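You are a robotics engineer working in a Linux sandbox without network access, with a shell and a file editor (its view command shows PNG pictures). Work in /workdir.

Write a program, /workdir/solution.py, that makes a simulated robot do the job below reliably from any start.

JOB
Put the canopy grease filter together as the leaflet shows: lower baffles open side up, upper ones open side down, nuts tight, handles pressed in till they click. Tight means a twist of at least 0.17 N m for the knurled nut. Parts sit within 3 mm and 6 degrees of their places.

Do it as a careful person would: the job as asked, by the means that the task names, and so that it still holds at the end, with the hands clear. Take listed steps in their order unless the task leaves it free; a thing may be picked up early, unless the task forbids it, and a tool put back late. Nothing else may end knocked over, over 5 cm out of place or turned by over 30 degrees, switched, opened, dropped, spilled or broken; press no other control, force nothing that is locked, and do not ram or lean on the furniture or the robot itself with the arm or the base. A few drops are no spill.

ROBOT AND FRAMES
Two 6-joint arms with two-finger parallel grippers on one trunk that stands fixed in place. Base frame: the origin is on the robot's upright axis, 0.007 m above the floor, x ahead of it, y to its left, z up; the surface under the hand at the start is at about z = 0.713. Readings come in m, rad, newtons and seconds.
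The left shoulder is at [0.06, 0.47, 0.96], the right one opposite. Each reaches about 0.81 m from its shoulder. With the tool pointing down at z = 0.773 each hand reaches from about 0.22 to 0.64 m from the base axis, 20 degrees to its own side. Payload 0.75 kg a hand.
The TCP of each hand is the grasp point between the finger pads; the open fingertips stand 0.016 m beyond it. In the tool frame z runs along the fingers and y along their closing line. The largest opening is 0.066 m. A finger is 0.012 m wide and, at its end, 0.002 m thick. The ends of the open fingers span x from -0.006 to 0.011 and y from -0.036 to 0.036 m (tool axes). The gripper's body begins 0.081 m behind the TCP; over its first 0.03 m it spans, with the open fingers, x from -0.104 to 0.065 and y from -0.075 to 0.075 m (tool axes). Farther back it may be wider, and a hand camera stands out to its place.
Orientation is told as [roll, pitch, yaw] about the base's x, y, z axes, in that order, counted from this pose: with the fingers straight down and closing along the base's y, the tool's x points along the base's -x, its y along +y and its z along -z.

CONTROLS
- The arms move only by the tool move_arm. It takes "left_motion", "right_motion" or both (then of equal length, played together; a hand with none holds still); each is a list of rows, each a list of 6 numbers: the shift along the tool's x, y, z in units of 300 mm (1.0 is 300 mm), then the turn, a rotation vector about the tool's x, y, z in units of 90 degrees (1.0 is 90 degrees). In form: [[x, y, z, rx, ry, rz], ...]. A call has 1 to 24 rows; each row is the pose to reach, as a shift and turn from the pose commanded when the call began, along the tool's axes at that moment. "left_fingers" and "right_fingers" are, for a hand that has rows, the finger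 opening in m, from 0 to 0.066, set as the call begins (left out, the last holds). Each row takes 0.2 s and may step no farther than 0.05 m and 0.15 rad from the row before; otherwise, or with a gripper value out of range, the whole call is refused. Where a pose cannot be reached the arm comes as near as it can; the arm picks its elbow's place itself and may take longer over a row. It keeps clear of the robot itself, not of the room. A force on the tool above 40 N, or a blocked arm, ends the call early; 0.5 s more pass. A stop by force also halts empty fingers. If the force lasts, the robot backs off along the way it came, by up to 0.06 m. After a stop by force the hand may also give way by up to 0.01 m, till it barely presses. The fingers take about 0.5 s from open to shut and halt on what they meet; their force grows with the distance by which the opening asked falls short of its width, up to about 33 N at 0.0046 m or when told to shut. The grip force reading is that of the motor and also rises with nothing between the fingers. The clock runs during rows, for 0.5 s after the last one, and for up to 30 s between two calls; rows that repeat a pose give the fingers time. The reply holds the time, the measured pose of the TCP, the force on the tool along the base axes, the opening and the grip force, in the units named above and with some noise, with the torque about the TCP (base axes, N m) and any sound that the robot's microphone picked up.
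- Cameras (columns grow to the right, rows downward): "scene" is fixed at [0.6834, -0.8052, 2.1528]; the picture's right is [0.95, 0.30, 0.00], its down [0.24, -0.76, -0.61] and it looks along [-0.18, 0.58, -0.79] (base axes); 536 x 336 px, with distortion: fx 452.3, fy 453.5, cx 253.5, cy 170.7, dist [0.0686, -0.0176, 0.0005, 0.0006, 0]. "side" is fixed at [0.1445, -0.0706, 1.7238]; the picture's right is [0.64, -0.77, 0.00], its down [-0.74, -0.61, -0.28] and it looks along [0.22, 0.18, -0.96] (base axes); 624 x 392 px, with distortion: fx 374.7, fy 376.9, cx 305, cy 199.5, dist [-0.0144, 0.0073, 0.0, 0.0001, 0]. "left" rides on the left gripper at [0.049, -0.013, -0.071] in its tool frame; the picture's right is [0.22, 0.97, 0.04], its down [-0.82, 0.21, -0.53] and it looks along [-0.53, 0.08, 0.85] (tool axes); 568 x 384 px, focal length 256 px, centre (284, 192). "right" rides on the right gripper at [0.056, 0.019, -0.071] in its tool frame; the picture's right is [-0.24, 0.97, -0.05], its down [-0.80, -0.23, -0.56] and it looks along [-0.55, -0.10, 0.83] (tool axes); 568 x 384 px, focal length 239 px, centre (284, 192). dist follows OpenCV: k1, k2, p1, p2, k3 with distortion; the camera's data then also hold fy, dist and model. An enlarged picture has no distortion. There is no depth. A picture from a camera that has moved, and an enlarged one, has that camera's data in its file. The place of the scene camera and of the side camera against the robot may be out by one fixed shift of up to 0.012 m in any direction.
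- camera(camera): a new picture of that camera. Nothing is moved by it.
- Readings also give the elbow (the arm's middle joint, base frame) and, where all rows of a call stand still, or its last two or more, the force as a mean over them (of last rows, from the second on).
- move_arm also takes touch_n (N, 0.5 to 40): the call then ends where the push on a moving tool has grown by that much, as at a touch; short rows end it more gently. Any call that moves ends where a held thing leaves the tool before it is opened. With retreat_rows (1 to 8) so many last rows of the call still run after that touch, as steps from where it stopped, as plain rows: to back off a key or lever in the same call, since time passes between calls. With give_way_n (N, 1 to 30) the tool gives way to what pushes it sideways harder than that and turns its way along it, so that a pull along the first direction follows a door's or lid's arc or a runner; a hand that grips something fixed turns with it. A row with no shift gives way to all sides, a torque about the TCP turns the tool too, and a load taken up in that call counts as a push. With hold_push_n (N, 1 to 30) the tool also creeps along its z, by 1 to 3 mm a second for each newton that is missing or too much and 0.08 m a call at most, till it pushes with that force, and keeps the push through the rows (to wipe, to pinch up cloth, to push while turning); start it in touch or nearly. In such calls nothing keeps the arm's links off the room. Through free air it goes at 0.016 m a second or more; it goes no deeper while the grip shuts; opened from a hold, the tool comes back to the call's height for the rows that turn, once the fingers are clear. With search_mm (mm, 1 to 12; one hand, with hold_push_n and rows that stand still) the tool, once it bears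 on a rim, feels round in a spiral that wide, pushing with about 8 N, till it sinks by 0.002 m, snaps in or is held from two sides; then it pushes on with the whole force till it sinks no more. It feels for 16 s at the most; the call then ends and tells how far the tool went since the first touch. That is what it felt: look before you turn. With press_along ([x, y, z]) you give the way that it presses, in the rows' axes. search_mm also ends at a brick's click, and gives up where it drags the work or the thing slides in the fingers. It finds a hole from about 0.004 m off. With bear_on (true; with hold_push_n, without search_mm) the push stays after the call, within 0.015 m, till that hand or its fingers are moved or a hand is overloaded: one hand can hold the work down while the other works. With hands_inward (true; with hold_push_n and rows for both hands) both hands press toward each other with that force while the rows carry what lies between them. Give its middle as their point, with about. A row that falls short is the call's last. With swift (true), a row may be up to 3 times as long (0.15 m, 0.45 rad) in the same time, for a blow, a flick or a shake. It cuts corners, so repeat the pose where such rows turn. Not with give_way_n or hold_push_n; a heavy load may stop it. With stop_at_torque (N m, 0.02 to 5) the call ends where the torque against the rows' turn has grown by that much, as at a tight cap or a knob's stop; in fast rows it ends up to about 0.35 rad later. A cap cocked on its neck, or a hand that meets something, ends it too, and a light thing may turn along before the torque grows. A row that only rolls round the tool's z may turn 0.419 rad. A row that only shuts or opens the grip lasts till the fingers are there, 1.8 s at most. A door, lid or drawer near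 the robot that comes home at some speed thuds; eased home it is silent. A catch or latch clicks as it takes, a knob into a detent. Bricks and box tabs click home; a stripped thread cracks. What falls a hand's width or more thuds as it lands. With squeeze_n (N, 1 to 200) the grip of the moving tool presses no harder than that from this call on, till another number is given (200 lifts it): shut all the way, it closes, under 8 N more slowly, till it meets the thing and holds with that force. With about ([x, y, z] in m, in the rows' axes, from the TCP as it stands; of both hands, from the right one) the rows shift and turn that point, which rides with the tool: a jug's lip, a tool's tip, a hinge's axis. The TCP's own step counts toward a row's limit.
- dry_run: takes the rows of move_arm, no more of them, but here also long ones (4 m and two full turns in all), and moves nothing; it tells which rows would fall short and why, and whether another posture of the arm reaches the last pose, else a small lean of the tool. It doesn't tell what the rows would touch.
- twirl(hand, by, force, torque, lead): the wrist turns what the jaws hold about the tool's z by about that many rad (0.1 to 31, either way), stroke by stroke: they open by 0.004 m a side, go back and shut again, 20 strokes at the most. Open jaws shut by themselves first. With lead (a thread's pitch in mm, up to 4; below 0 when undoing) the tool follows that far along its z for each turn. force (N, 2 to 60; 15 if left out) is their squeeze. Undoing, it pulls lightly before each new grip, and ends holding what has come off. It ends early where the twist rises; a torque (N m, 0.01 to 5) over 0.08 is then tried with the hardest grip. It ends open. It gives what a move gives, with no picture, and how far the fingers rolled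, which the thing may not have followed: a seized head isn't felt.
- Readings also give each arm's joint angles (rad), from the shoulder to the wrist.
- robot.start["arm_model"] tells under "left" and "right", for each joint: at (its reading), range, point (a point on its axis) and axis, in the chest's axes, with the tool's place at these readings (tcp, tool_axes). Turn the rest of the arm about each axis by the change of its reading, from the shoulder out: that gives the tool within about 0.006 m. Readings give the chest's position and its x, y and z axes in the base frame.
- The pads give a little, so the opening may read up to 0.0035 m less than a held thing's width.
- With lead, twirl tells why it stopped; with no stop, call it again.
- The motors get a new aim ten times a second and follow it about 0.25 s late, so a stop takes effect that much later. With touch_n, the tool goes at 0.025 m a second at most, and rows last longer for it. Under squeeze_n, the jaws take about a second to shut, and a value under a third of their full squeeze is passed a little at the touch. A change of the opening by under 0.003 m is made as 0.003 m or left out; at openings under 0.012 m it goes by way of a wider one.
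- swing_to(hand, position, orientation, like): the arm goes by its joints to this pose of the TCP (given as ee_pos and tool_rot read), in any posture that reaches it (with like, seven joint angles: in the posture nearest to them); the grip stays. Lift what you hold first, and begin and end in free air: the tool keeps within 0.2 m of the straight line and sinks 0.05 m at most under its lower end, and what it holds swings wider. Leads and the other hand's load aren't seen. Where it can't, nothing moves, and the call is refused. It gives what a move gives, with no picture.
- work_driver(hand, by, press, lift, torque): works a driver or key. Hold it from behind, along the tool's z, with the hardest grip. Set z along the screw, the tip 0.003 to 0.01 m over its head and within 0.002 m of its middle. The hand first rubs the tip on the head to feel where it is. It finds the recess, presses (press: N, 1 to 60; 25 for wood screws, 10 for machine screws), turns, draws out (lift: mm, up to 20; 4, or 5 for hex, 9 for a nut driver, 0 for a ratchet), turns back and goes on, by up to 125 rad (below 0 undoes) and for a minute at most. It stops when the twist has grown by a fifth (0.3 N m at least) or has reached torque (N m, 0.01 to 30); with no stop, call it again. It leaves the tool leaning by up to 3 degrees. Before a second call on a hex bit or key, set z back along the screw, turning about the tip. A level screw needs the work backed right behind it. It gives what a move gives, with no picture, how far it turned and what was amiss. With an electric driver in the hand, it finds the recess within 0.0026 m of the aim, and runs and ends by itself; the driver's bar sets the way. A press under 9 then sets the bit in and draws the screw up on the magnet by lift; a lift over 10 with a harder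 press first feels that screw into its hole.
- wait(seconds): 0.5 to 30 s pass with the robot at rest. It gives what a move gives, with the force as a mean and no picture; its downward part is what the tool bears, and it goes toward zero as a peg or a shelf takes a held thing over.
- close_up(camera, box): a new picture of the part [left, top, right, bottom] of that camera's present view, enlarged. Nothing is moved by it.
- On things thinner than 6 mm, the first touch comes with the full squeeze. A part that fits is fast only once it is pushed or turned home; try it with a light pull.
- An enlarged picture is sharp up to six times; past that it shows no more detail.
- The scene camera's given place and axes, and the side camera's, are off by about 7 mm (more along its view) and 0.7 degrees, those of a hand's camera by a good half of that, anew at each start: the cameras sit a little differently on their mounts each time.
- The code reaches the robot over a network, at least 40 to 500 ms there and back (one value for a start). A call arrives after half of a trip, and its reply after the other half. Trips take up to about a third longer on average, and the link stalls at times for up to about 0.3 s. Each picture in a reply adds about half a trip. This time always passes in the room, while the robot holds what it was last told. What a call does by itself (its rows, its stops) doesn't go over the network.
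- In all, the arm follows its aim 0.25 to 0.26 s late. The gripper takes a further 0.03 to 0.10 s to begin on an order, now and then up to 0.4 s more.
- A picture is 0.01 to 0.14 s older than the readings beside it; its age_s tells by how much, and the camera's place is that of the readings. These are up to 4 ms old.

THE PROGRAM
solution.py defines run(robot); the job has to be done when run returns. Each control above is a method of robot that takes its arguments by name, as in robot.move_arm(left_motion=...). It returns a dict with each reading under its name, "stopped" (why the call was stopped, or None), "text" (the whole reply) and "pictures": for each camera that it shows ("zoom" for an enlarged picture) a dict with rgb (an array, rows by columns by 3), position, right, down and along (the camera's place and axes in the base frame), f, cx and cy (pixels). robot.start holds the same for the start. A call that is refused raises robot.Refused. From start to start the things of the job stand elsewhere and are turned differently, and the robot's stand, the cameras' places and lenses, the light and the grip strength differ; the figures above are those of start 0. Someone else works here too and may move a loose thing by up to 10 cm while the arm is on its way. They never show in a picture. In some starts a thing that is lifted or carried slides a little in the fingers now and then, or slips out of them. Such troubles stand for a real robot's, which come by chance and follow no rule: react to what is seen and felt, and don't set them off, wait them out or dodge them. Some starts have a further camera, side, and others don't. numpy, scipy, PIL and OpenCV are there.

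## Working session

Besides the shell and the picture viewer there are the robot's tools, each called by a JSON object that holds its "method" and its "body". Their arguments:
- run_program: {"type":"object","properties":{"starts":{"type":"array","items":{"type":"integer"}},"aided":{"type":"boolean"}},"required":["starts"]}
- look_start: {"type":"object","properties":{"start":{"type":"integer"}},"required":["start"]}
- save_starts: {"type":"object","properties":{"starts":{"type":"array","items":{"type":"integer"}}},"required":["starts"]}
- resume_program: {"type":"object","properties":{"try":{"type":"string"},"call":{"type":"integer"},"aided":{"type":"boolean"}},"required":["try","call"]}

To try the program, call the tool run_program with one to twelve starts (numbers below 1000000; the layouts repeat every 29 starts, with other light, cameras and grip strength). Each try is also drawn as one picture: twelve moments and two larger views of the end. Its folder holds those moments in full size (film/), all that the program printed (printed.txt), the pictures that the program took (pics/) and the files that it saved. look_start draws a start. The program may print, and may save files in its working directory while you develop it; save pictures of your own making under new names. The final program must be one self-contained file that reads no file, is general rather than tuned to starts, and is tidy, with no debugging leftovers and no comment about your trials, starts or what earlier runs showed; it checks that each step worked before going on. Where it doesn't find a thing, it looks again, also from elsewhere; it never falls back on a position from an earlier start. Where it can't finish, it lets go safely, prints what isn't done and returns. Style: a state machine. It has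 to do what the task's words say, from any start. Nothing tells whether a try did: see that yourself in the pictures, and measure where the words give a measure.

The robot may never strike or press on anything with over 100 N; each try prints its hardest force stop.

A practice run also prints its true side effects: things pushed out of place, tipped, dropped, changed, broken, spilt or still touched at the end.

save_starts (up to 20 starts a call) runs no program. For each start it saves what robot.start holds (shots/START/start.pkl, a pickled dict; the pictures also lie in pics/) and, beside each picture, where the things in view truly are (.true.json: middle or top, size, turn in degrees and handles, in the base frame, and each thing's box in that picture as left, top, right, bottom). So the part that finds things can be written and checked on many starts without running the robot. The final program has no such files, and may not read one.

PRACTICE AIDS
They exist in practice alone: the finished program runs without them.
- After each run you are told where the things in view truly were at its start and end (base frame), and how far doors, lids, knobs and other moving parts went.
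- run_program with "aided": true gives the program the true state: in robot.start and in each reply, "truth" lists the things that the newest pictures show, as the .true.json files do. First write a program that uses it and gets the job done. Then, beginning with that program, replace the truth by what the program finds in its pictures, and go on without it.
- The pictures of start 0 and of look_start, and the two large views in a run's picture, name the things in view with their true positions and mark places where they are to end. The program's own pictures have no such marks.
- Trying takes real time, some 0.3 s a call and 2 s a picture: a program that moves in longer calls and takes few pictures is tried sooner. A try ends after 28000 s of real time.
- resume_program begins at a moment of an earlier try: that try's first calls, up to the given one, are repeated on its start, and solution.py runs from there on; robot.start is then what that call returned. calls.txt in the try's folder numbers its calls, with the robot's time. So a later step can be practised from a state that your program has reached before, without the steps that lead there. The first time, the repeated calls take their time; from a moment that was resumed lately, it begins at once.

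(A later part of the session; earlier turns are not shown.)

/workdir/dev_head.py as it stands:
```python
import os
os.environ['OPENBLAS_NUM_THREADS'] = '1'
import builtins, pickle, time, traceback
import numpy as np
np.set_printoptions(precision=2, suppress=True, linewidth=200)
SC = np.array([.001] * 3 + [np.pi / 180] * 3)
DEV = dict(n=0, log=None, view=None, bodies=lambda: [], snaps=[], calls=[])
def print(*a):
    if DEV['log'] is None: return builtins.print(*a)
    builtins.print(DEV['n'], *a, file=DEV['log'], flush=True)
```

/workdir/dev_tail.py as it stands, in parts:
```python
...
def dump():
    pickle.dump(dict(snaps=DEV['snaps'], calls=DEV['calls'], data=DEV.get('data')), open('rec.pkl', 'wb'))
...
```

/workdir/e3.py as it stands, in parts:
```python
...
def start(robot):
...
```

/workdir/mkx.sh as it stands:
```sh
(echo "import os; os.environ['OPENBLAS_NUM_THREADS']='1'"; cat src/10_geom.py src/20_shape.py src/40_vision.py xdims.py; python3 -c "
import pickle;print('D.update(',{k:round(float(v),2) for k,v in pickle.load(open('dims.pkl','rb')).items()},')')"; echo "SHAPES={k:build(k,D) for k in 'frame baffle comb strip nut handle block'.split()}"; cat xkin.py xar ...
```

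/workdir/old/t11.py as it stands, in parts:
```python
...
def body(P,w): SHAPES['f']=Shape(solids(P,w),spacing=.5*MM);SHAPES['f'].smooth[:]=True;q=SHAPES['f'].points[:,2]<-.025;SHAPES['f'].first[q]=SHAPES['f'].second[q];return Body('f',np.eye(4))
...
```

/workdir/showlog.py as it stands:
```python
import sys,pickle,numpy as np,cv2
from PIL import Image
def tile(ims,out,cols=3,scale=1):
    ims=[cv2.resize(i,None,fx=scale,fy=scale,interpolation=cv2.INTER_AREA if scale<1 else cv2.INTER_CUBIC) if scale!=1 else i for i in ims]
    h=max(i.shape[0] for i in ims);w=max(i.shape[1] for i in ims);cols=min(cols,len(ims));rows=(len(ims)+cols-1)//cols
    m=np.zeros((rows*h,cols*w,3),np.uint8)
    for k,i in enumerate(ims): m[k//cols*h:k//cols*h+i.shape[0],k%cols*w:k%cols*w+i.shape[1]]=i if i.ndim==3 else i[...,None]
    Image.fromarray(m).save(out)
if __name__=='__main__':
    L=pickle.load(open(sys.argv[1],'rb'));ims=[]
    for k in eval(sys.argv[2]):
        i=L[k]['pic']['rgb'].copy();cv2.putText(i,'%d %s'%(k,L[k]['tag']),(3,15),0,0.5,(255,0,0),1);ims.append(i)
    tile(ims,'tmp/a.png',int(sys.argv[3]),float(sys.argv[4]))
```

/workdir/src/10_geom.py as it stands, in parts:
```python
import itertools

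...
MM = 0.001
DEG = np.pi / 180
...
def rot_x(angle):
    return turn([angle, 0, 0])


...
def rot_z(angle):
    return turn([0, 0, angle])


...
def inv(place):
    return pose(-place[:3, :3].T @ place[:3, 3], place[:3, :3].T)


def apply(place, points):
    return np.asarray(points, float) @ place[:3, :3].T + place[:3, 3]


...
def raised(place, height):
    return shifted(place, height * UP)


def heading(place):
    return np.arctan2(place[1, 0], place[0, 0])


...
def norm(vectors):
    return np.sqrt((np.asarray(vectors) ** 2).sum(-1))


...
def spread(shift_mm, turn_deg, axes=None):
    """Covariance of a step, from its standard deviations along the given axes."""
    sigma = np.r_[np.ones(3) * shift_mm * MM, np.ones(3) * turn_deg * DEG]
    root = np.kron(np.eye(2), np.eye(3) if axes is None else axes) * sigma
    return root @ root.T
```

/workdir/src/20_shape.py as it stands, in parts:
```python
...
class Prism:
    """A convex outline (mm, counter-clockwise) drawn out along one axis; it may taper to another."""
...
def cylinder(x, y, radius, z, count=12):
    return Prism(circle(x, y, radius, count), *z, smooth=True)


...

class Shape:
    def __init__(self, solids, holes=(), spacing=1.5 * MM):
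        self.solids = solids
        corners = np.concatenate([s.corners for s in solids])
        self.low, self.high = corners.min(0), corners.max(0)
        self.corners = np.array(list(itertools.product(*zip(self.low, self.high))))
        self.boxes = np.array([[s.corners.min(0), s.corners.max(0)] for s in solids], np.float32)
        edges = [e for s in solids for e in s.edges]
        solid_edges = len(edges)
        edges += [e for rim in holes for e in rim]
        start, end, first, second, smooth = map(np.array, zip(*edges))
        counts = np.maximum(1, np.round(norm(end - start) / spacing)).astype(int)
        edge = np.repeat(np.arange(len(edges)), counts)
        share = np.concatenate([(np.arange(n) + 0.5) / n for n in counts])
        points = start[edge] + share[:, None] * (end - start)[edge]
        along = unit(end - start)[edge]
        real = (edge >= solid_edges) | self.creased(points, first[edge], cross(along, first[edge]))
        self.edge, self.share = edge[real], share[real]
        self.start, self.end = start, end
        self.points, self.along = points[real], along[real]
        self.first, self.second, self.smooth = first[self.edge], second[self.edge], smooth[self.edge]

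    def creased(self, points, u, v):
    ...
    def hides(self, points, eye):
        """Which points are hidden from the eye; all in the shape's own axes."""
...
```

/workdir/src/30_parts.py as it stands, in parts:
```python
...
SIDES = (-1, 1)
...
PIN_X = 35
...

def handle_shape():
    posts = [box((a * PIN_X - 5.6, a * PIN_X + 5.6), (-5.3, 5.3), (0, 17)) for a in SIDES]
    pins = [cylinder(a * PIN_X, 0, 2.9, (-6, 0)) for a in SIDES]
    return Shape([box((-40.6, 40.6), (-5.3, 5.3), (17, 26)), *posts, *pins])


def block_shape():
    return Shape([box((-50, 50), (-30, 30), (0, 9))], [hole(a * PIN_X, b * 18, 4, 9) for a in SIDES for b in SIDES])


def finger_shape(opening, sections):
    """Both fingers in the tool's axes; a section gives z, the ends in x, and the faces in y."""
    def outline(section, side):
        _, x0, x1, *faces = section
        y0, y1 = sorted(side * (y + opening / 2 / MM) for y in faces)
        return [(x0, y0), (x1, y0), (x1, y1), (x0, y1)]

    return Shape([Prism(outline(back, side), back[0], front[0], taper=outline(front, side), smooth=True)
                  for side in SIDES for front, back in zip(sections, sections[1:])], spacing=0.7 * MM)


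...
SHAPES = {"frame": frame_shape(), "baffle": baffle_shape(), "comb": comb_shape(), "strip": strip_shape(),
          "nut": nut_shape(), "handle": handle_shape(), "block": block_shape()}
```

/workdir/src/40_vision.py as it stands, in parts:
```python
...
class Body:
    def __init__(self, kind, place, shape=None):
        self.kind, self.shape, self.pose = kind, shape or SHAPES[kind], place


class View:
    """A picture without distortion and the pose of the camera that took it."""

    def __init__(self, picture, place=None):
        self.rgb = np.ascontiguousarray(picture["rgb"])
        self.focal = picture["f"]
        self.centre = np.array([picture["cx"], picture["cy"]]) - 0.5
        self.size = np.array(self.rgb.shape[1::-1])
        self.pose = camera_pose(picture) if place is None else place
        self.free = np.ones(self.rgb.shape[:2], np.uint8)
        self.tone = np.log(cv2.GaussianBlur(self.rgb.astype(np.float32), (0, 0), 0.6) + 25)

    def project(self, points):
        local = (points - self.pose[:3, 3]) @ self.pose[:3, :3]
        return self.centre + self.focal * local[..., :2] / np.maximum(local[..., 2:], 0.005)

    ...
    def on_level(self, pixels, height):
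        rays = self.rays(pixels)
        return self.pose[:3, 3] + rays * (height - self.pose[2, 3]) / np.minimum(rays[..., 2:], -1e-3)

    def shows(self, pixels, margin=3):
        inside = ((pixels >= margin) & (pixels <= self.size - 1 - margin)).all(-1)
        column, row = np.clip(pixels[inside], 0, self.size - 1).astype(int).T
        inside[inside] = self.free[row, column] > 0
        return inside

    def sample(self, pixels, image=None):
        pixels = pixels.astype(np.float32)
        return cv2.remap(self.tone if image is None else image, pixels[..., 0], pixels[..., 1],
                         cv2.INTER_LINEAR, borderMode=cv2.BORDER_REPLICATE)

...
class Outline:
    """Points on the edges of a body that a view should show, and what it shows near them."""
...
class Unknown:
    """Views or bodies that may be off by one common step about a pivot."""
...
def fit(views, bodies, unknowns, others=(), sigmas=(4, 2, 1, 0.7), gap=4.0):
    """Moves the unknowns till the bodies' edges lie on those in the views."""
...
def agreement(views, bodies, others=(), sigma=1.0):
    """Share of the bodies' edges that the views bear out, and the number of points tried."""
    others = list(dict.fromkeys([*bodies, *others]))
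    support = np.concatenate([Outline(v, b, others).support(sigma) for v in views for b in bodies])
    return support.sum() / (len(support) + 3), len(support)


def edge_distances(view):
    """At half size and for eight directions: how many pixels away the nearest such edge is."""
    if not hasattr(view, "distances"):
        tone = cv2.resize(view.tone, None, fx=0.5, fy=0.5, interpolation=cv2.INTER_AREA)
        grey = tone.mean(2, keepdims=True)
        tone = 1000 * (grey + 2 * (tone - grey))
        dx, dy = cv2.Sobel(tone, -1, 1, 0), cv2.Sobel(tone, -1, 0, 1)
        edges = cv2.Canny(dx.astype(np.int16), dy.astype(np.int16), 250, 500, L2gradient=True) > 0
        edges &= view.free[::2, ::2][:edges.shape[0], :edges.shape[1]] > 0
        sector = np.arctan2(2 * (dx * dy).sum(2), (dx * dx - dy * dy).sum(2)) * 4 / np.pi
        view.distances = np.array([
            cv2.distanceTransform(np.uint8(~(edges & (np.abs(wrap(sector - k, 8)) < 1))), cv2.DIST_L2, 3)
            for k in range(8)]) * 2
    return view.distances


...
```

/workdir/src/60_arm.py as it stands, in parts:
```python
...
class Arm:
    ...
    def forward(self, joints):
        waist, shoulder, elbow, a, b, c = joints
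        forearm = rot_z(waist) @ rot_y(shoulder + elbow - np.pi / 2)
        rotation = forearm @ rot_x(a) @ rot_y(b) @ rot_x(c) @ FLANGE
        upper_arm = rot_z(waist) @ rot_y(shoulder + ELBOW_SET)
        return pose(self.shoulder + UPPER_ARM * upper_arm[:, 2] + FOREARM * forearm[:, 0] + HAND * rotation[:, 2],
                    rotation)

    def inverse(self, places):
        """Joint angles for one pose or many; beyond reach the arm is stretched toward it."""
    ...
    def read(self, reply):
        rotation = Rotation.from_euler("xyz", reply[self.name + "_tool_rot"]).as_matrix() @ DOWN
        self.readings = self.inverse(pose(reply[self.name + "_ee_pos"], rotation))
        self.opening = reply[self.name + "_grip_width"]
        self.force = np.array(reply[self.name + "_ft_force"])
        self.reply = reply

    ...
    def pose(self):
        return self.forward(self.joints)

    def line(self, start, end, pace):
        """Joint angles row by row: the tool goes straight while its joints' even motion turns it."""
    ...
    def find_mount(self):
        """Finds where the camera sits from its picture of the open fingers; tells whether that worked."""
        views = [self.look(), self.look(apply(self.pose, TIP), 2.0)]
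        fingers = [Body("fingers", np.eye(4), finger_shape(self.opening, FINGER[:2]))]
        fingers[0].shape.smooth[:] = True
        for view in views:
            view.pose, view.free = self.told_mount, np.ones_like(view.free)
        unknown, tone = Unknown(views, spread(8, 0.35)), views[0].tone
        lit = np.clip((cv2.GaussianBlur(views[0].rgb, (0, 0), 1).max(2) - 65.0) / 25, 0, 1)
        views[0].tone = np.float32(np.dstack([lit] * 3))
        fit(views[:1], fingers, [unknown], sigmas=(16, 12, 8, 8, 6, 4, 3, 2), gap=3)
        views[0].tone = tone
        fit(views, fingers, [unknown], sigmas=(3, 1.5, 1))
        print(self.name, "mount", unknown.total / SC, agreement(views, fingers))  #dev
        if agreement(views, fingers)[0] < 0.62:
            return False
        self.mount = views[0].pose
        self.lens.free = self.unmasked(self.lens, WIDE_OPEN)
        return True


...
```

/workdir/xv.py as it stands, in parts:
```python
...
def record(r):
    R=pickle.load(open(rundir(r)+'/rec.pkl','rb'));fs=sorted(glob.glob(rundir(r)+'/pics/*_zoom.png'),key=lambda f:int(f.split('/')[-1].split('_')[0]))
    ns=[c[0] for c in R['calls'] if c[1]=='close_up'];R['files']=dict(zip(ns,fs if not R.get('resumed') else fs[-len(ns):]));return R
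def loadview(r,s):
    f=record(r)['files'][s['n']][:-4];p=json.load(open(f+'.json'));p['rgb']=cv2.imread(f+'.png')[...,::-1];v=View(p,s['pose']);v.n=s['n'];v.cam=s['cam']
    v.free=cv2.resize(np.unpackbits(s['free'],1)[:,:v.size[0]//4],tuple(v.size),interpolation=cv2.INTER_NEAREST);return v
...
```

View /workdir/tmp/a.png

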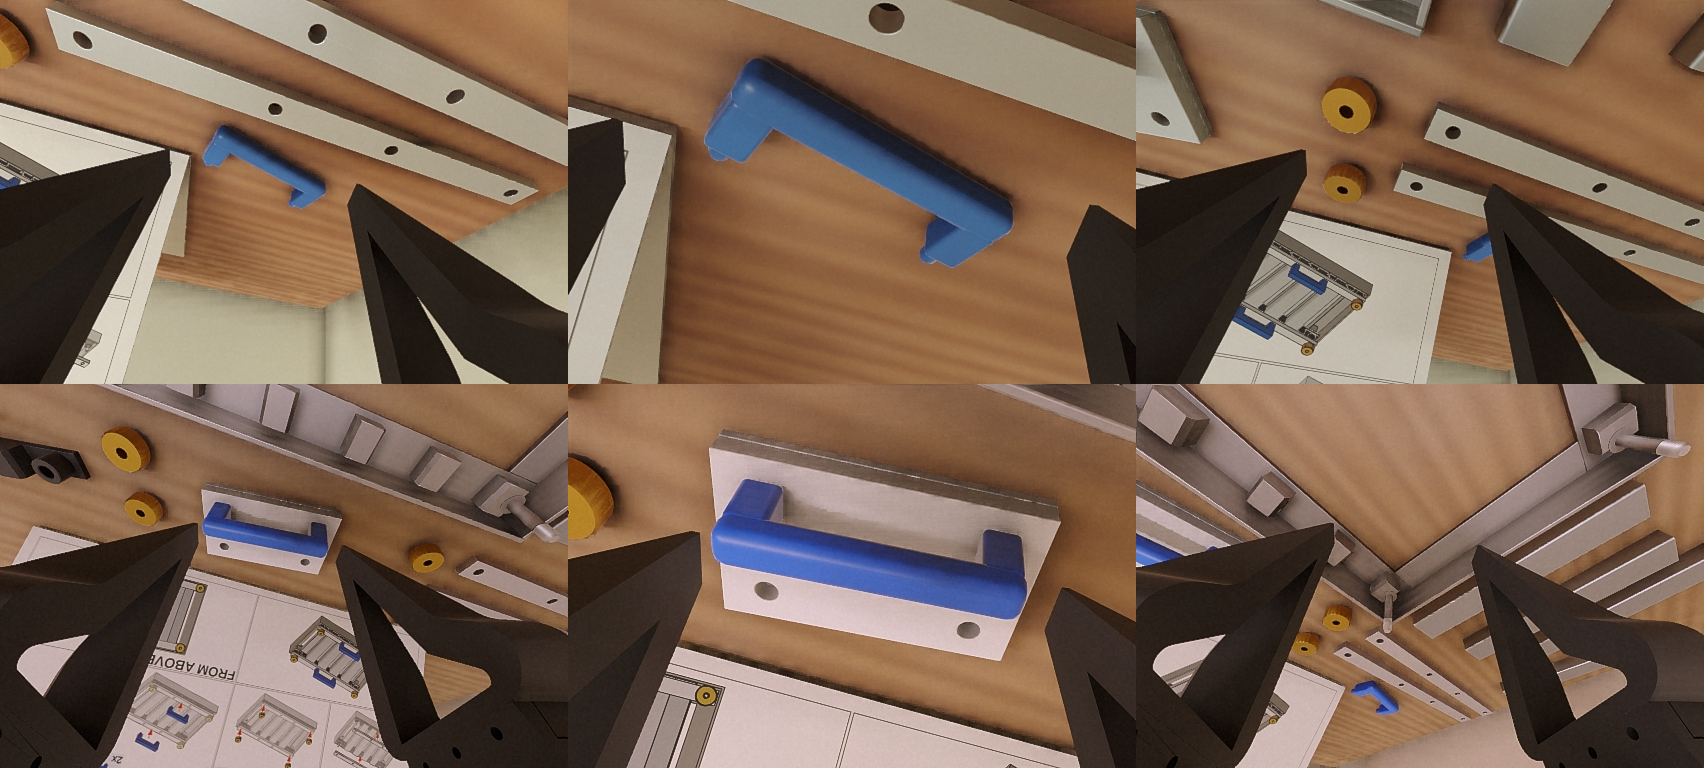

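```bash
cd /workdir && python3 - <<'E'
s=open('src/20_shape.py').read()
s=s.replace('''    def __init__(self, solids, holes=(), spacing=1.5 * MM):
''','''    """A rounded shape shows no edges but its silhouette."""

    def __init__(self, solids, holes=(), spacing=1.5 * MM, rounded=False):
''').replace("second[self.edge], smooth[self.edge]\n","second[self.edge], smooth[self.edge] | rounded\n")
s=s.replace('''class Shape:''','''def chamfered(x, y, cut):
    (x0, x1), (y0, y1) = x, y
    return [(x0 + cut, y0), (x1 - cut, y0), (x1, y0 + cut), (x1, y1 - cut),
            (x1 - cut, y1), (x0 + cut, y1), (x0, y1 - cut), (x0, y0 + cut)]


class Shape:''')
s+='''
    def distance(self, points):
        """How far points lie from the boxes round the solids; below zero inside."""
        def from_box(points, low, high):
            beyond = np.maximum(low - points, points - high)
            return norm(np.maximum(beyond, 0)) + np.minimum(beyond.max(-1), 0)

        result = from_box(points, self.low, self.high)
        near = result < 12 * MM
        if near.any():
            result[near] = from_box(points[near][:, None].astype(np.float32), *self.boxes.swapaxes(0, 1)).min(1)
        return result
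'''
open('src/20_shape.py','w').write(s)
s=open('src/30_parts.py').read()
a=s.index('def handle_shape');b=s.index('def block_shape')
s=s[:a]+'''def handle_shape():
    bar = Prism(chamfered((-6, 6), (17, 27), 1.7), -40.6, 40.6, axis=0)
    posts = [Prism(chamfered((a * PIN_X - 6, a * PIN_X + 6), (-6, 6), 0.9), 0, 19) for a in SIDES]
    pins = [cylinder(a * PIN_X, 0, 2.9, (-6, 0)) for a in SIDES]
    return Shape([bar, *posts, *pins], spacing=MM, rounded=True)


'''+s[b:]
s=s.replace("taper=outline(front, side), smooth=True)","taper=outline(front, side))").replace("spacing=0.7 * MM)","spacing=0.7 * MM, rounded=True)")
open('src/30_parts.py','w').write(s)
s=open('src/60_arm.py').read().replace("        fingers[0].shape.smooth[:] = True\n","");open('src/60_arm.py','w').write(s)
s=open('src/40_vision.py').read()
s=s.replace('''shape or SHAPES[kind], place
''','''shape or SHAPES[kind], place

    @property
    def middle(self):
        return apply(self.pose, (self.shape.low + self.shape.high) / 2)

    def distance(self, points):
        return self.shape.distance(apply(inv(self.pose), points))
''')
open('src/40_vision.py','w').write(s)
E
cat > src/50_find.py <<'E'


# ---------------------------------------------------------------------------
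# Finding parts. The edges of many views are laid onto level planes, where
# those of that height add up; matches in them are then tried on the views.
# ---------------------------------------------------------------------------

CELL = 1.5 * MM


def edge_pixels(view):
    """The view's edge pixels, the direction in which each edge runs, and its strength."""
    if not hasattr(view, "edges"):
        grey = view.tone.mean(2, keepdims=True)
        tone = cv2.GaussianBlur(1000 * (grey + 2 * (view.tone - grey)), (0, 0), 0.7)
        dx, dy = cv2.Scharr(tone, -1, 1, 0, scale=0.25), cv2.Scharr(tone, -1, 0, 1, scale=0.25)
        edges = cv2.Canny(dx.astype(np.int16), dy.astype(np.int16), 150, 300, L2gradient=True)
        found = np.nonzero(edges * view.free)
        sine, cosine = (cv2.GaussianBlur(x.sum(2), (0, 0), 1.2)[found] for x in (2 * dx * dy, dx * dx - dy * dy))
        angle, size = np.arctan2(sine, cosine) / 2, np.hypot(sine, cosine) ** 0.5
        view.edges = np.c_[found[::-1]], np.c_[-np.sin(angle), np.cos(angle)], size / (size + 200)
    return view.edges


class Evidence:
    def __init__(self, views, low, high, level):
        self.low, self.planes = np.asarray(low), {}
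        self.size = ((np.asarray(high) - self.low) / CELL / 4).astype(int) * 4
        grid = np.stack(np.meshgrid(*[np.arange(1.5, n, 4) for n in self.size]), -1) * CELL + self.low
        grid = np.dstack([grid, np.full(grid.shape[:2], level + 10 * MM)])
        cover, records = 0, []
        for view in views:
            cover = cover + sharpness(view, grid) * view.shows(view.project(grid), 0)
            pixels, run, strength = edge_pixels(view)
            points = view.on_level(pixels, level)
            run = (view.on_level(pixels + run / np.abs(run).max(1, keepdims=True), level) - points) @ [1, 1j, 0]
            vote = strength * sharpness(view, points) * np.minimum(np.abs(run) / CELL, 3) * np.exp(2j * np.angle(run))
            records.append((points, (view.pose[:3, 3] - points) / (view.pose[2, 3] - level), vote))
        self.points, self.rise, self.votes = map(np.concatenate, zip(*records))
        self.cover = cv2.resize(np.float32(cover), tuple(self.size))

    def cells(self, points):
        column, row = np.moveaxis(np.clip((points[..., :2] - self.low) / CELL + 0.5, 0, self.size - 1).astype(int), -1, 0)
        return row * self.size[0] + column

    def plane(self, height):
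        """Per cell, the mean edge at this height, as a complex number at twice the edge's angle."""
        key = round((height - self.points[0, 2]) / (2 * MM))
        if key not in self.planes:
            cells = self.cells(self.points + key * 2 * MM * self.rise)
            total = np.dstack([np.bincount(cells, part, self.size.prod()).reshape(self.size[::-1])
                               for part in (self.votes.real, self.votes.imag)]).astype(np.float32)
            total[[0, -1]] = total[:, [0, -1]] = 0
            self.planes[key] = cv2.GaussianBlur(total, (0, 0), 1.0) * 2.5 / (self.cover[..., None] + 0.1)
        return self.planes[key]

    def matches(self, body, count):
        """The best places for a body, which is given as it lies but at x = y = 0."""
        shape = body.shape
        points, along = apply(body.pose, shape.points), shape.along @ body.pose[:3, :3].T
        up = body.pose[2, :3]
        shown = (np.abs(along[:, 2]) < 0.5) & ((shape.first @ up > 0.1) != (shape.second @ up > 0.1))
        shown |= np.minimum(shape.first @ up, shape.second @ up) > 0.99
        shown &= ~shape.hides(shape.points, 9 * up)
        points, angles = points[shown], np.angle(along[shown] @ [1, 1j, 0])
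        flat = points @ [1, 1j, 0]
        weights = np.where(np.abs(np.cos(angles)) < 0.7, 2.5 if np.ptp(points[:, 0]) > 0.15 else 1, 1)
        order = np.argsort(np.angle(flat - flat.mean()))
        chosen = order[np.searchsorted(np.cumsum(weights[order]), (np.arange(90) + 0.5) / 90 * weights.sum())]

        def merit(origins, yaws, chosen):
            total = 0
            for k in chosen:
                spot = origins + flat[k] * yaws
                cells = self.cells(np.stack([spot.real, spot.imag], -1))
                edge = self.plane(points[k, 2]).view(np.complex64).ravel()[cells]
                total = total + np.clip((edge * (yaws * yaws * np.exp(2j * angles[k])).conj()).real, -0.1, 0.5)
            return total / len(chosen)

        origins, yaws = [], []
        for anchor in chosen[7::15]:
            plane = cv2.GaussianBlur(self.plane(points[anchor, 2]), (0, 0), 1.0).view(np.complex64)[..., 0]
            rows, columns = np.nonzero(np.abs(self.plane(points[anchor, 2]).view(np.complex64)[..., 0]) > 0.3)
            for side in SIDES:
                yaws.append(side * np.exp(1j * (np.angle(plane[rows, columns]) / 2 - angles[anchor])))
                origins.append(self.low @ [1, 1j] + (columns + 1j * rows) * CELL - flat[anchor] * yaws[-1])
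        origins, yaws = np.concatenate(origins), np.concatenate(yaws)
        best = np.argsort(-merit(origins, yaws, chosen[::5]))[:3000]
        origins, yaws = origins[best], yaws[best]
        merits = merit(origins, yaws, chosen)
        places = []
        while len(places) < count and len(merits) and merits.max() > 0.15:
            k = merits.argmax()
            places.append(pose((origins[k].real, origins[k].imag, 0), rot_z(np.angle(yaws[k]))) @ body.pose)
            DEV.setdefault('merit', {})[id(places[-1])] = merits[k]  #dev
            apart = (origins + flat.mean() * yaws - origins[k] - flat.mean() * yaws[k]) / yaws[k]
            merits[(np.abs(apart.real) < 0.4 * np.ptp(points[:, 0])) & (np.abs(apart.imag) < 6 * MM)] = 0
        return places


def sharpness(view, points):
    """From 0 to 1: how finely the view shows a level surface at these points."""
    sight = view.pose[:3, 3] - points
    grain = norm(sight) ** 2 / np.maximum(sight[..., 2], MM) / view.focal
    return 1 / (1 + (grain / (1.5 * MM)) ** 3)


def best_views(views, body, count=5):
    points = apply(body.pose, body.shape.points[::len(body.shape.points) // 40])
    worth = np.array([(sharpness(view, points) * view.shows(view.project(points))).mean() for view in views])
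    return [views[k] for k in np.argsort(-worth)[:count] if worth[k] > max(0.1, 0.3 * worth.max())]
E
cat > t14.py <<'E'
from xv import *
def survey(s):
    r=f"0{11+s//10}_start{s}";R=record(r);d=R['data'];vs=[]
    class Rb: start=pickle.load(open(f'shots/{s}/start.pkl','rb'))
    arms={n:Arm(Rb,n) for n in('left','right')}
    for a,(o,m) in zip(arms.values(),d['arms']): a.offsets=o;a.mount=m
    for sn in R['snaps']:
        if sn['cam']=='fixed' or sn['pose'][2,3]<0: continue
        v=loadview(r,dict(sn,pose=None));a=arms[sn['cam']];v.pose=a.forward(a.inverse(v.pose@inv(a.told_mount))+a.offsets)@a.mount;v.arm=a;vs.append(v)
    return vs,Body('frame',d['frame'])
def ortho(vs,z,lo=(.15,-.42),hi=(.85,.72),res=.002):
    X,Y=np.meshgrid(np.arange(hi[0],lo[0],-res),np.arange(hi[1],lo[1],-res),indexing='ij');G=np.dstack([X,Y,X*0+z]);acc=0;W=1e-9
    for v in vs:
        p=v.project(G);s=v.pose[:3,3]-G;w=(v.shows(p)*(s[...,2]/norm(s))**24)[...,None];acc=acc+w*v.sample(p,v.rgb);W=W+w
    return np.uint8(acc/W),lambda P:np.int32(np.round(np.stack([hi[1]-P[...,1],hi[0]-P[...,0]],-1)/res))
ST={'up':('baffle',np.eye(4)),'dn':('baffle',pose([0,0,.0138],rot_x(np.pi))),'comb':('comb',np.eye(4)),'strip':('strip',np.eye(4)),'nut':('nut',np.eye(4)),'block':('block',np.eye(4)),'hup':('handle',pose([0,0,.009])),'hly':('handle',pose([0,0,.006],rot_x(np.pi/2)))}
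if __name__=='__main__':
  for s in map(int,sys.argv[1:]):
    vs,fr=survey(s);z=fr.pose[2,3];t=time.time();E=Evidence(vs,(.15,-.45),(.85,.75),z);print('ev',time.time()-t)
    for n,(k,P) in ST.items():
        t=time.time();pl=E.matches(Body(k,raised(P,z)),12 if k=='baffle' else 6);t1=time.time()-t;out=[]
        for p in pl:
            b=Body(k,p);w=best_views(vs,b)
            if not w: continue
            fit(w,[b],[Unknown(b,spread([3,3,.5],[.1,.1,2]))],[fr],(2,1.2),7.);out.append('%d,%d:%.2f/%.2f'%(*(b.pose[:2,3]*1e3),DEV['merit'][id(p)],agreement(w,[b],[fr],1.3)[0]))
        print(n,'%.2f %.2f'%(t1,time.time()-t),*out)
    tile([ortho(vs,z+.01,res=.001)[0]],'tmp/a.png')
E
python3 t14.py 4
```

```text
ev 0.44918060302734375
up 0.51 0.66 379,-21:0.48/0.71 367,-183:0.47/0.71 392,-81:0.47/0.72 520,-134:0.43/0.58 285,-118:0.42/0.79 393,-52:0.40/0.69 314,165:0.40/0.45 497,181:0.40/0.55 417,547:0.39/0.85 382,36:0.39/0.29 369,11:0.38/0.38 422,406:0.38/0.79
dn 0.42 0.56 375,-21:0.45/0.75 368,-183:0.45/0.83 391,-81:0.44/0.83 519,-130:0.44/0.68 284,-118:0.43/0.87 414,548:0.42/0.94 375,-17:0.42/0.42 425,406:0.41/0.86 396,-52:0.40/0.59 319,195:0.39/0.41 379,8:0.38/0.59 492,160:0.37/0.57
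comb 0.44 0.55 553,-142:0.42/0.86 519,-136:0.39/0.85 326,200:0.31/0.57 481,121:0.28/0.52 302,74:0.21/0.24 532,-137:0.21/0.46
strip 0.47 0.53 536,447:0.42/0.88 586,428:0.38/0.75 326,203:0.37/0.66 552,-139:0.33/0.64 518,-136:0.31/0.65 397,311:0.28/0.45
nut 0.41 0.48 416,241:0.48/0.87 565,45:0.47/0.86 518,58:0.46/0.87 613,245:0.37/0.85 510,265:0.33/0.65 334,250:0.30/0.55
block 0.42 0.47 562,169:0.45/0.81 347,-63:0.30/0.48 344,-84:0.29/0.35 327,-136:0.29/0.40 421,-40:0.27/0.45 319,-199:0.27/0.43
hup 0.34 0.42 545,174:0.44/0.69 394,301:0.40/0.43 282,81:0.40/0.35 336,-83:0.39/0.39 296,163:0.39/0.32 313,249:0.39/0.37
hly 0.39 0.47 308,72:0.35/0.38 352,292:0.35/0.50 337,209:0.35/0.55 318,57:0.34/0.27 458,39:0.34/0.47 592,458:0.34/0.70
```

View /workdir/tmp/a.png

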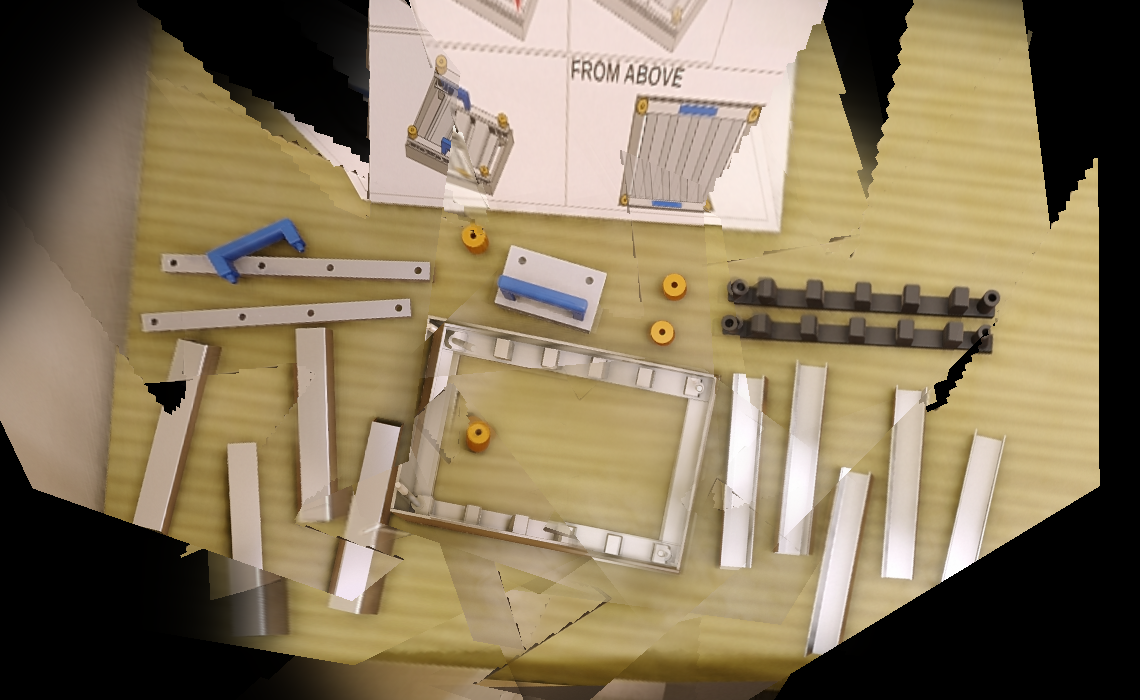

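```bash
cd /workdir && cat >> src/50_find.py <<'E'


def tinted(view, kind):
    """For handles, the view with all but blue left out."""
    if kind != "handle":
        return view
    if not hasattr(view, "blue"):
        view.blue = copy.copy(view)
        view.blue.tone = np.dstack([np.clip(view.tone[..., 2] - view.tone[..., 0], 0.15, 0.6)] * 3)
        view.blue.edges = view.blue.distances = None
    view.blue.pose = view.pose
    return view.blue


def brightness(views, body):
    return np.median([np.median(view.sample(view.project(body.core)[None], view.rgb)) for view in views])


def likeness(views, body, others, sigma=1.3):
    """From 0 to 1: how well the views bear out both the long and the short edges of a body."""
    outlines = [Outline(tinted(view, body.kind), body, others) for view in views]
    support = np.concatenate([outline.support(sigma) for outline in outlines])
    along = np.abs(body.shape.along[np.concatenate([outline.index for outline in outlines])])
    return np.sqrt(np.prod([support[group].sum() / (group.sum() + 2) for group in (along[:, :2] > 0.7).T]))
E
python3 - <<'E'
s=open('src/40_vision.py').read()
s=s.replace('''0.6) + 25)
''','''0.6) + 25)
        self.edges = self.distances = None
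''').replace('if not hasattr(view, "distances"):','if view.distances is None:')
s=s.replace('''    def distance(self, points):
        return self.shape''','''    @property
    def core(self):
        """Points along the body's middle line."""
        half = (self.shape.high[0] - self.shape.low[0]) / 2 - 6 * MM
        return self.middle + np.outer(np.linspace(-half, half, int(half / (4 * MM)) + 1), self.pose[:3, 0])

    def distance(self, points):
        return self.shape''')
open('src/40_vision.py','w').write(s)
s=open('src/50_find.py').read().replace('if not hasattr(view, "edges"):','if view.edges is None:');open('src/50_find.py','w').write(s)
s=open('src/10_geom.py').read().replace('import itertools','import copy\nimport itertools');open('src/10_geom.py','w').write(s)
E
cat > src/55_table.py <<'E'


KIT = {"comb": 2, "block": 1, "handle": 2, "strip": 2, "baffle": 9, "nut": 4}
UPSIDE_DOWN = pose([0, 0, 13.8 * MM], rot_x(np.pi))
STANCES = {"baffle": [np.eye(4), UPSIDE_DOWN],
           "handle": [pose([0, 0, 9 * MM]), pose([0, 0, 8 * MM], rot_x(np.pi / 2))]}


class Table:
    """What lies where on the table."""

    def __init__(self, frame):
        self.frame, self.level, self.parts = frame, frame.pose[2, 3], []

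    @property
    def bodies(self):
        return [self.frame, *self.parts]

    def of_kind(self, kind):
        return [part for part in self.parts if part.kind == kind]

    def overlaps(self, body):
        return any(min(other.distance(body.core).min(), 1 if other is self.frame else body.distance(other.core).min())
                   < (1 if "handle" in (body.kind, other.kind) else 7) * MM for other in self.bodies)

    def find(self, views, low, high):
        """Adds the parts still missing that the views show between these corners."""
        plain = Evidence(views, low, high, self.level)
        for kind, number in KIT.items():
            missing = number - len(self.of_kind(kind))
            if not missing:
                continue
            evidence = plain if kind != "handle" else Evidence([tinted(v, kind) for v in views], low, high, self.level)
            found = []
            for stance in STANCES.get(kind, [np.eye(4)]):
                for place in evidence.matches(Body(kind, raised(stance, self.level)), 3 * missing + 5):
                    body = Body(kind, place)
                    best = best_views(views, body)
                    if best and not self.overlaps(body):
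                        doubt = spread(3, [10, 5, 5], place[:3, :3]) if kind == "handle" else spread([3, 3, 0.6], [0.2, 0.2, 2])
                        fit([tinted(v, kind) for v in best], [body], [Unknown(body, doubt, body.middle)], self.near(body), (3, 2, 1.2), 6.0)
                        found.append((likeness(best, body, self.near(body)), body))
                        body.note = '%s%.2f' % ('^' if body.pose[2, 2] > .7 else 'v', found[-1][0]) + ('/%d' % brightness(best, body) if kind == 'comb' else '')  #dev
            out = []  #dev
            for share, body in sorted(found, key=lambda item: -item[0]):
                if not self.overlaps(body): out.append(body.note + ''.join([f'({b.note[2:]})' for _, b in sorted(found, key=lambda item: -item[0]) if b.note[0] != body.note[0] and norm(b.middle - body.middle) < .02][:1]))  #dev
                if share > 0.5 and len(self.of_kind(kind)) < number and not self.overlaps(body):
                    self.parts.append(body)
            print(kind, *out[:missing], '|', *out[missing:missing + 1])  #dev

    def near(self, body):
        """The bodies that may hide some of this one."""
        return [other for other in self.bodies if other is not body and other.distance(body.core).min() < 45 * MM]
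E
cat > t15.py <<'E'
from t14 import *
import io
ims=[];OUT={}
for s in map(int,sys.argv[1:]):
    vs,fr=survey(s);T=Table(fr);DEV['log']=f=io.StringIO();T.find(vs,(.15,-.45),(.85,.75));DEV['log']=None
    print(s,' '.join(l[2:] for l in f.getvalue().split('\n')).replace('0.','').replace('^','').replace('(.','('))
    im,pr=ortho(vs,T.level+.01)
    for b in T.bodies: cv2.polylines(im,[cv2.convexHull(pr(apply(b.pose,b.shape.corners)))],True,(0,200,0) if b.pose[2,2]>.7 else (255,0,0))
    cv2.putText(im,str(s),(3,15),0,.5,(255,0,255));cv2.imwrite(f'tmp/d{s}.png',im[...,::-1]);pickle.dump([(b.kind,b.pose) for b in T.bodies],open(f'tmp/lay{s}.pkl','wb'))
E
(python3 t15.py 0 1 2 3 4 5 6 7 8 9 > tmp/o1 &  python3 t15.py 10 11 12 13 14 15 16 17 18 19 > tmp/o2; wait); cat tmp/o1 tmp/o2
```

```text
0 comb 79/60 71/58 | 39/95 block 76 | 44 handle 59 58 | 16 strip 83 54 | 42 baffle v92 v89(62) 81(62) 78(64) 71(60) 64(52) v46 41 40 | 37(35) nut 90 89 86 83 | 37 
1 comb 83/63 25/153 | block 78 | 45 handle 53 v43 | v36 strip 83 80 | 41 baffle v91(46) v90(51) v87(54) v84(51) v84(83) 82(53) 81(78) 72(68) v53(51) | 50(43) nut 91 90 87 84 | 
2 comb 87/57 86/60 | 51/82 block 80 | 60 handle 66 47 | 32(00) strip 76 74 | 43 baffle v87(47) 87(69) 84(60) v83(42) v82(42) 82(77) 80(57) v80(34) 33 | v31 nut 91 90 89 88 | 
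3 comb 89/69 89/82 | 35/120 block 71 | 43 handle 67 58 | v28 strip 78 77 | baffle 85(57) 81(62) 80(70) 76(53) | nut 90 90 88 84 | 
4 comb 84/71 84/78 | block 81 | 39 handle 59 v51(15) | 15 strip 85 77 | 28 baffle v90(65) 80 79(60) v79(76) 79(68) 78(66) v77(52) v41(37) 37(41) | nut 88 88 86 85 | 
5 comb 81/73 81/66 | 32/124 block 68 | 50 handle 53 31 | 28 strip 76 74 | 40 baffle v94(46) v92 82(71) 82(65) v81(55) 78(72) 76(62) 73(54) v61 | 46(94) nut 80 79 74 73 | 
6 comb 87/95 86/54 | 38/98 block 83 | 49 handle v76 37 | 30 strip 82 76 | 47 baffle v87(68) v87(69) v85(48) 82(76) 81(61) 80(68) 80(58) v70(51) 70(53) | v42(34) nut 86 78 77 76 | 
7 comb 86/59 86/63 | 33/153 block 75 | 44 handle 60 v50 | 34(33) strip 85 84 | 13 baffle v91(81) v87(64) v86(80) v81(31) 80(62) 80(61) 79(59) 71 46(45) | v45(46) nut 90 86 86 80 | 
8 comb 88/65 85/58 | 20/144 block 71 | 42 handle 60 37 | 24(15) strip 83 82 | 42 baffle v90(75) v89(69) 85(65) 82(58) 79(62) v78(63) 77(77) v44(41) 42 | nut 86 85 82 78 | 
9 comb 87/79 85/71 | block 68 | 48 handle 52 44 | v37 strip 74 73 | 34 baffle v85 83(80) 82(50) 82(49) 81(63) 76(59) v75 v71 v30 | 29 nut 83 82 80 74 | 
10 comb 91/70 91/74 | block 67 | 43 handle 59 57 | strip 86 74 | 49 baffle v90(67) v86(64) 84(73) 82(35) v82(60) 81(76) v79(76) v75 v49(35) | v42 nut 89 83 80 | 
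11 comb 88/59 87/69 | 36/145 block 79 | 40 handle 55 40 | 35 strip 85 80 | 45 baffle v91(74) v89(63) v85(71) 82(62) v82(63) 81(66) 77(69) v66 45 | 41(34) nut 87 87 85 83 | 
12 comb 74/58 72/58 | block 76 | 45 handle 51 49(24) | v24(49) strip 79 78 | 44 baffle v89 v89(39) v88(46) v87(68) 79(75) 75(45) 73(63) 66(37) 65(51) | 40(36) nut 89 89 85 | 
13 comb 86/68 86/58 | 37/209 block 69 | 49 handle 65 55(20) | v20(55) strip 85 82 | 28 baffle v94(88) 81(66) v78(45) 78(50) 76(59) 74(60) v72(50) 67(52) | nut 87 86 78 78 | 
14 comb 87/57 83/57 | 27/172 block 64 | 45 handle 62 52 | strip 72 70 | 38 baffle v90(63) v87(54) v86(79) 82(66) 79(60) 76(48) 76(54) 72(50) v54(27) | nut 83 83 82 79 | 
15 comb 88/86 84/98 | block 82 | 43 handle 37 31 | 23 strip 81 80 | baffle v93(84) v88(74) v79(72) 79(56) 79(64) 62(55) v49 46 42 | v40 nut 81 76 74 66 | 
16 comb 87/74 78/67 | 41/93 block 79 | 34 handle 61 60(37) | v35 strip 88 84 | 19 baffle v89(52) v87(75) 81(45) v80(75) 78(69) v77(45) 75(75) 30 v26 | 26(19) nut 86 83 81 71 | 
17 comb 90/81 82/67 | 29/86 block 73 | 41 handle 47 v46 | v45 strip 72 72 | 29 baffle v87 v86(56) v82(62) 80(65) 77(72) 76(61) 75(51) 44 v40(38) | v33(30) nut 74 74 74 72 | 
18 comb 82/94 80/83 | 31/183 block 68 | 39 handle 65 54 | 18 strip 83 77 | 21 baffle v89(54) v87(39) 79(63) 73(68) 71(65) 65(50) v54(52) | nut 82 81 77 | 
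19 comb 86/72 84/68 | block 78 | 42 handle 55 52 | 15(07) strip 82 79 | 39 baffle v94(87) v92(67) v85 v82(81) 78(62) 78(65) 42 40 | nut 88 88 88 84 | 
```

```bash
cd /workdir && python3 - <<'E'
from xv import *
for s in range(20):
    B=[Body(*b) for b in pickle.load(open(f'tmp/lay{s}.pkl','rb'))];o=[]
    for k in ('nut','handle','strip','comb'):
        o.append(k[0]+':'+' '.join('%d'%(norm(b.middle[:2]-[.06,.47])*1e3)+('/%d'%(norm(b.middle[:2]-[.06,-.47])*1e3) if b.middle[1]<.08 else '') for b in B if b.kind==k))
    print(s,*o,'yaw %d'%(heading(B[0].pose)/DEG))
tile([cv2.imread(f'tmp/d{s}.png')[...,::-1] for s in (1,2,5,6,8,9,10,15,17)],'tmp/a.png',3)
E
```

```text
0 n:501 456 460 617 h:561 528 s:493 660/449 c:723/636 299 yaw 8
1 n:608 558 649/695 682/725 h:614 s:584 545 c:795/599 yaw -7
2 n:444 656/752 610 696 h:635 s:541 591 c:784/647 761/618 yaw 0
3 n:588 617 549 501 h:537 566 s:453 531 c:741/594 731/557 yaw -2
4 n:423 616/699 659/722 596 h:570 538 s:477 528 c:760/568 786/592 yaw -11
5 n:658 655 704 681/765 h:546 s:624 580 c:763/637 820/670 yaw 1
6 n:696/726 629/734 600 613 h:668 s:542 592 c:801/338 807/576 yaw -13
7 n:564 642/703 659/764 505 h:602 561 s:462 508 c:763/613 747/569 yaw -2
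8 n:570 519 697/772 625 h:645 s:596 541 c:779/605 818/673 yaw -3
9 n:646/748 668 596 552 h:625 s:567 509 c:768/615 793/659 yaw -16
10 n:665/742 570 713/771 h:621 591 s:527 582 c:793/631 755/601 yaw -8
11 n:603 570 632 660/696 h:484 s:500 559 c:312 795/577 yaw -1
12 n:565 420 621 h:570 s:506 570 c:732/632 751/672 yaw -1
13 n:602 606 489 513 h:527 560 s:437 495 c:724/598 761/652 yaw -2
14 n:499 676/764 562 619 h:584 617 s:511 569 c:773/575 808/636 yaw -2
15 n:580 544 534 632/730 h: s:557 511 c:753/617 737/566 yaw -6
16 n:458 580 511 645/746 h:573 530 s:476 530 c:730/577 753/634 yaw -4
17 n:469 591 599 516 h: s:411 472 c:727/594 740/648 yaw 3
18 n:610/720 518 374 h:574 539 s:442 504 c:764/356 739/573 yaw 0
19 n:572 581 651/729 553 h:434 442 s:469 529 c:719/569 760/607 yaw 0
```

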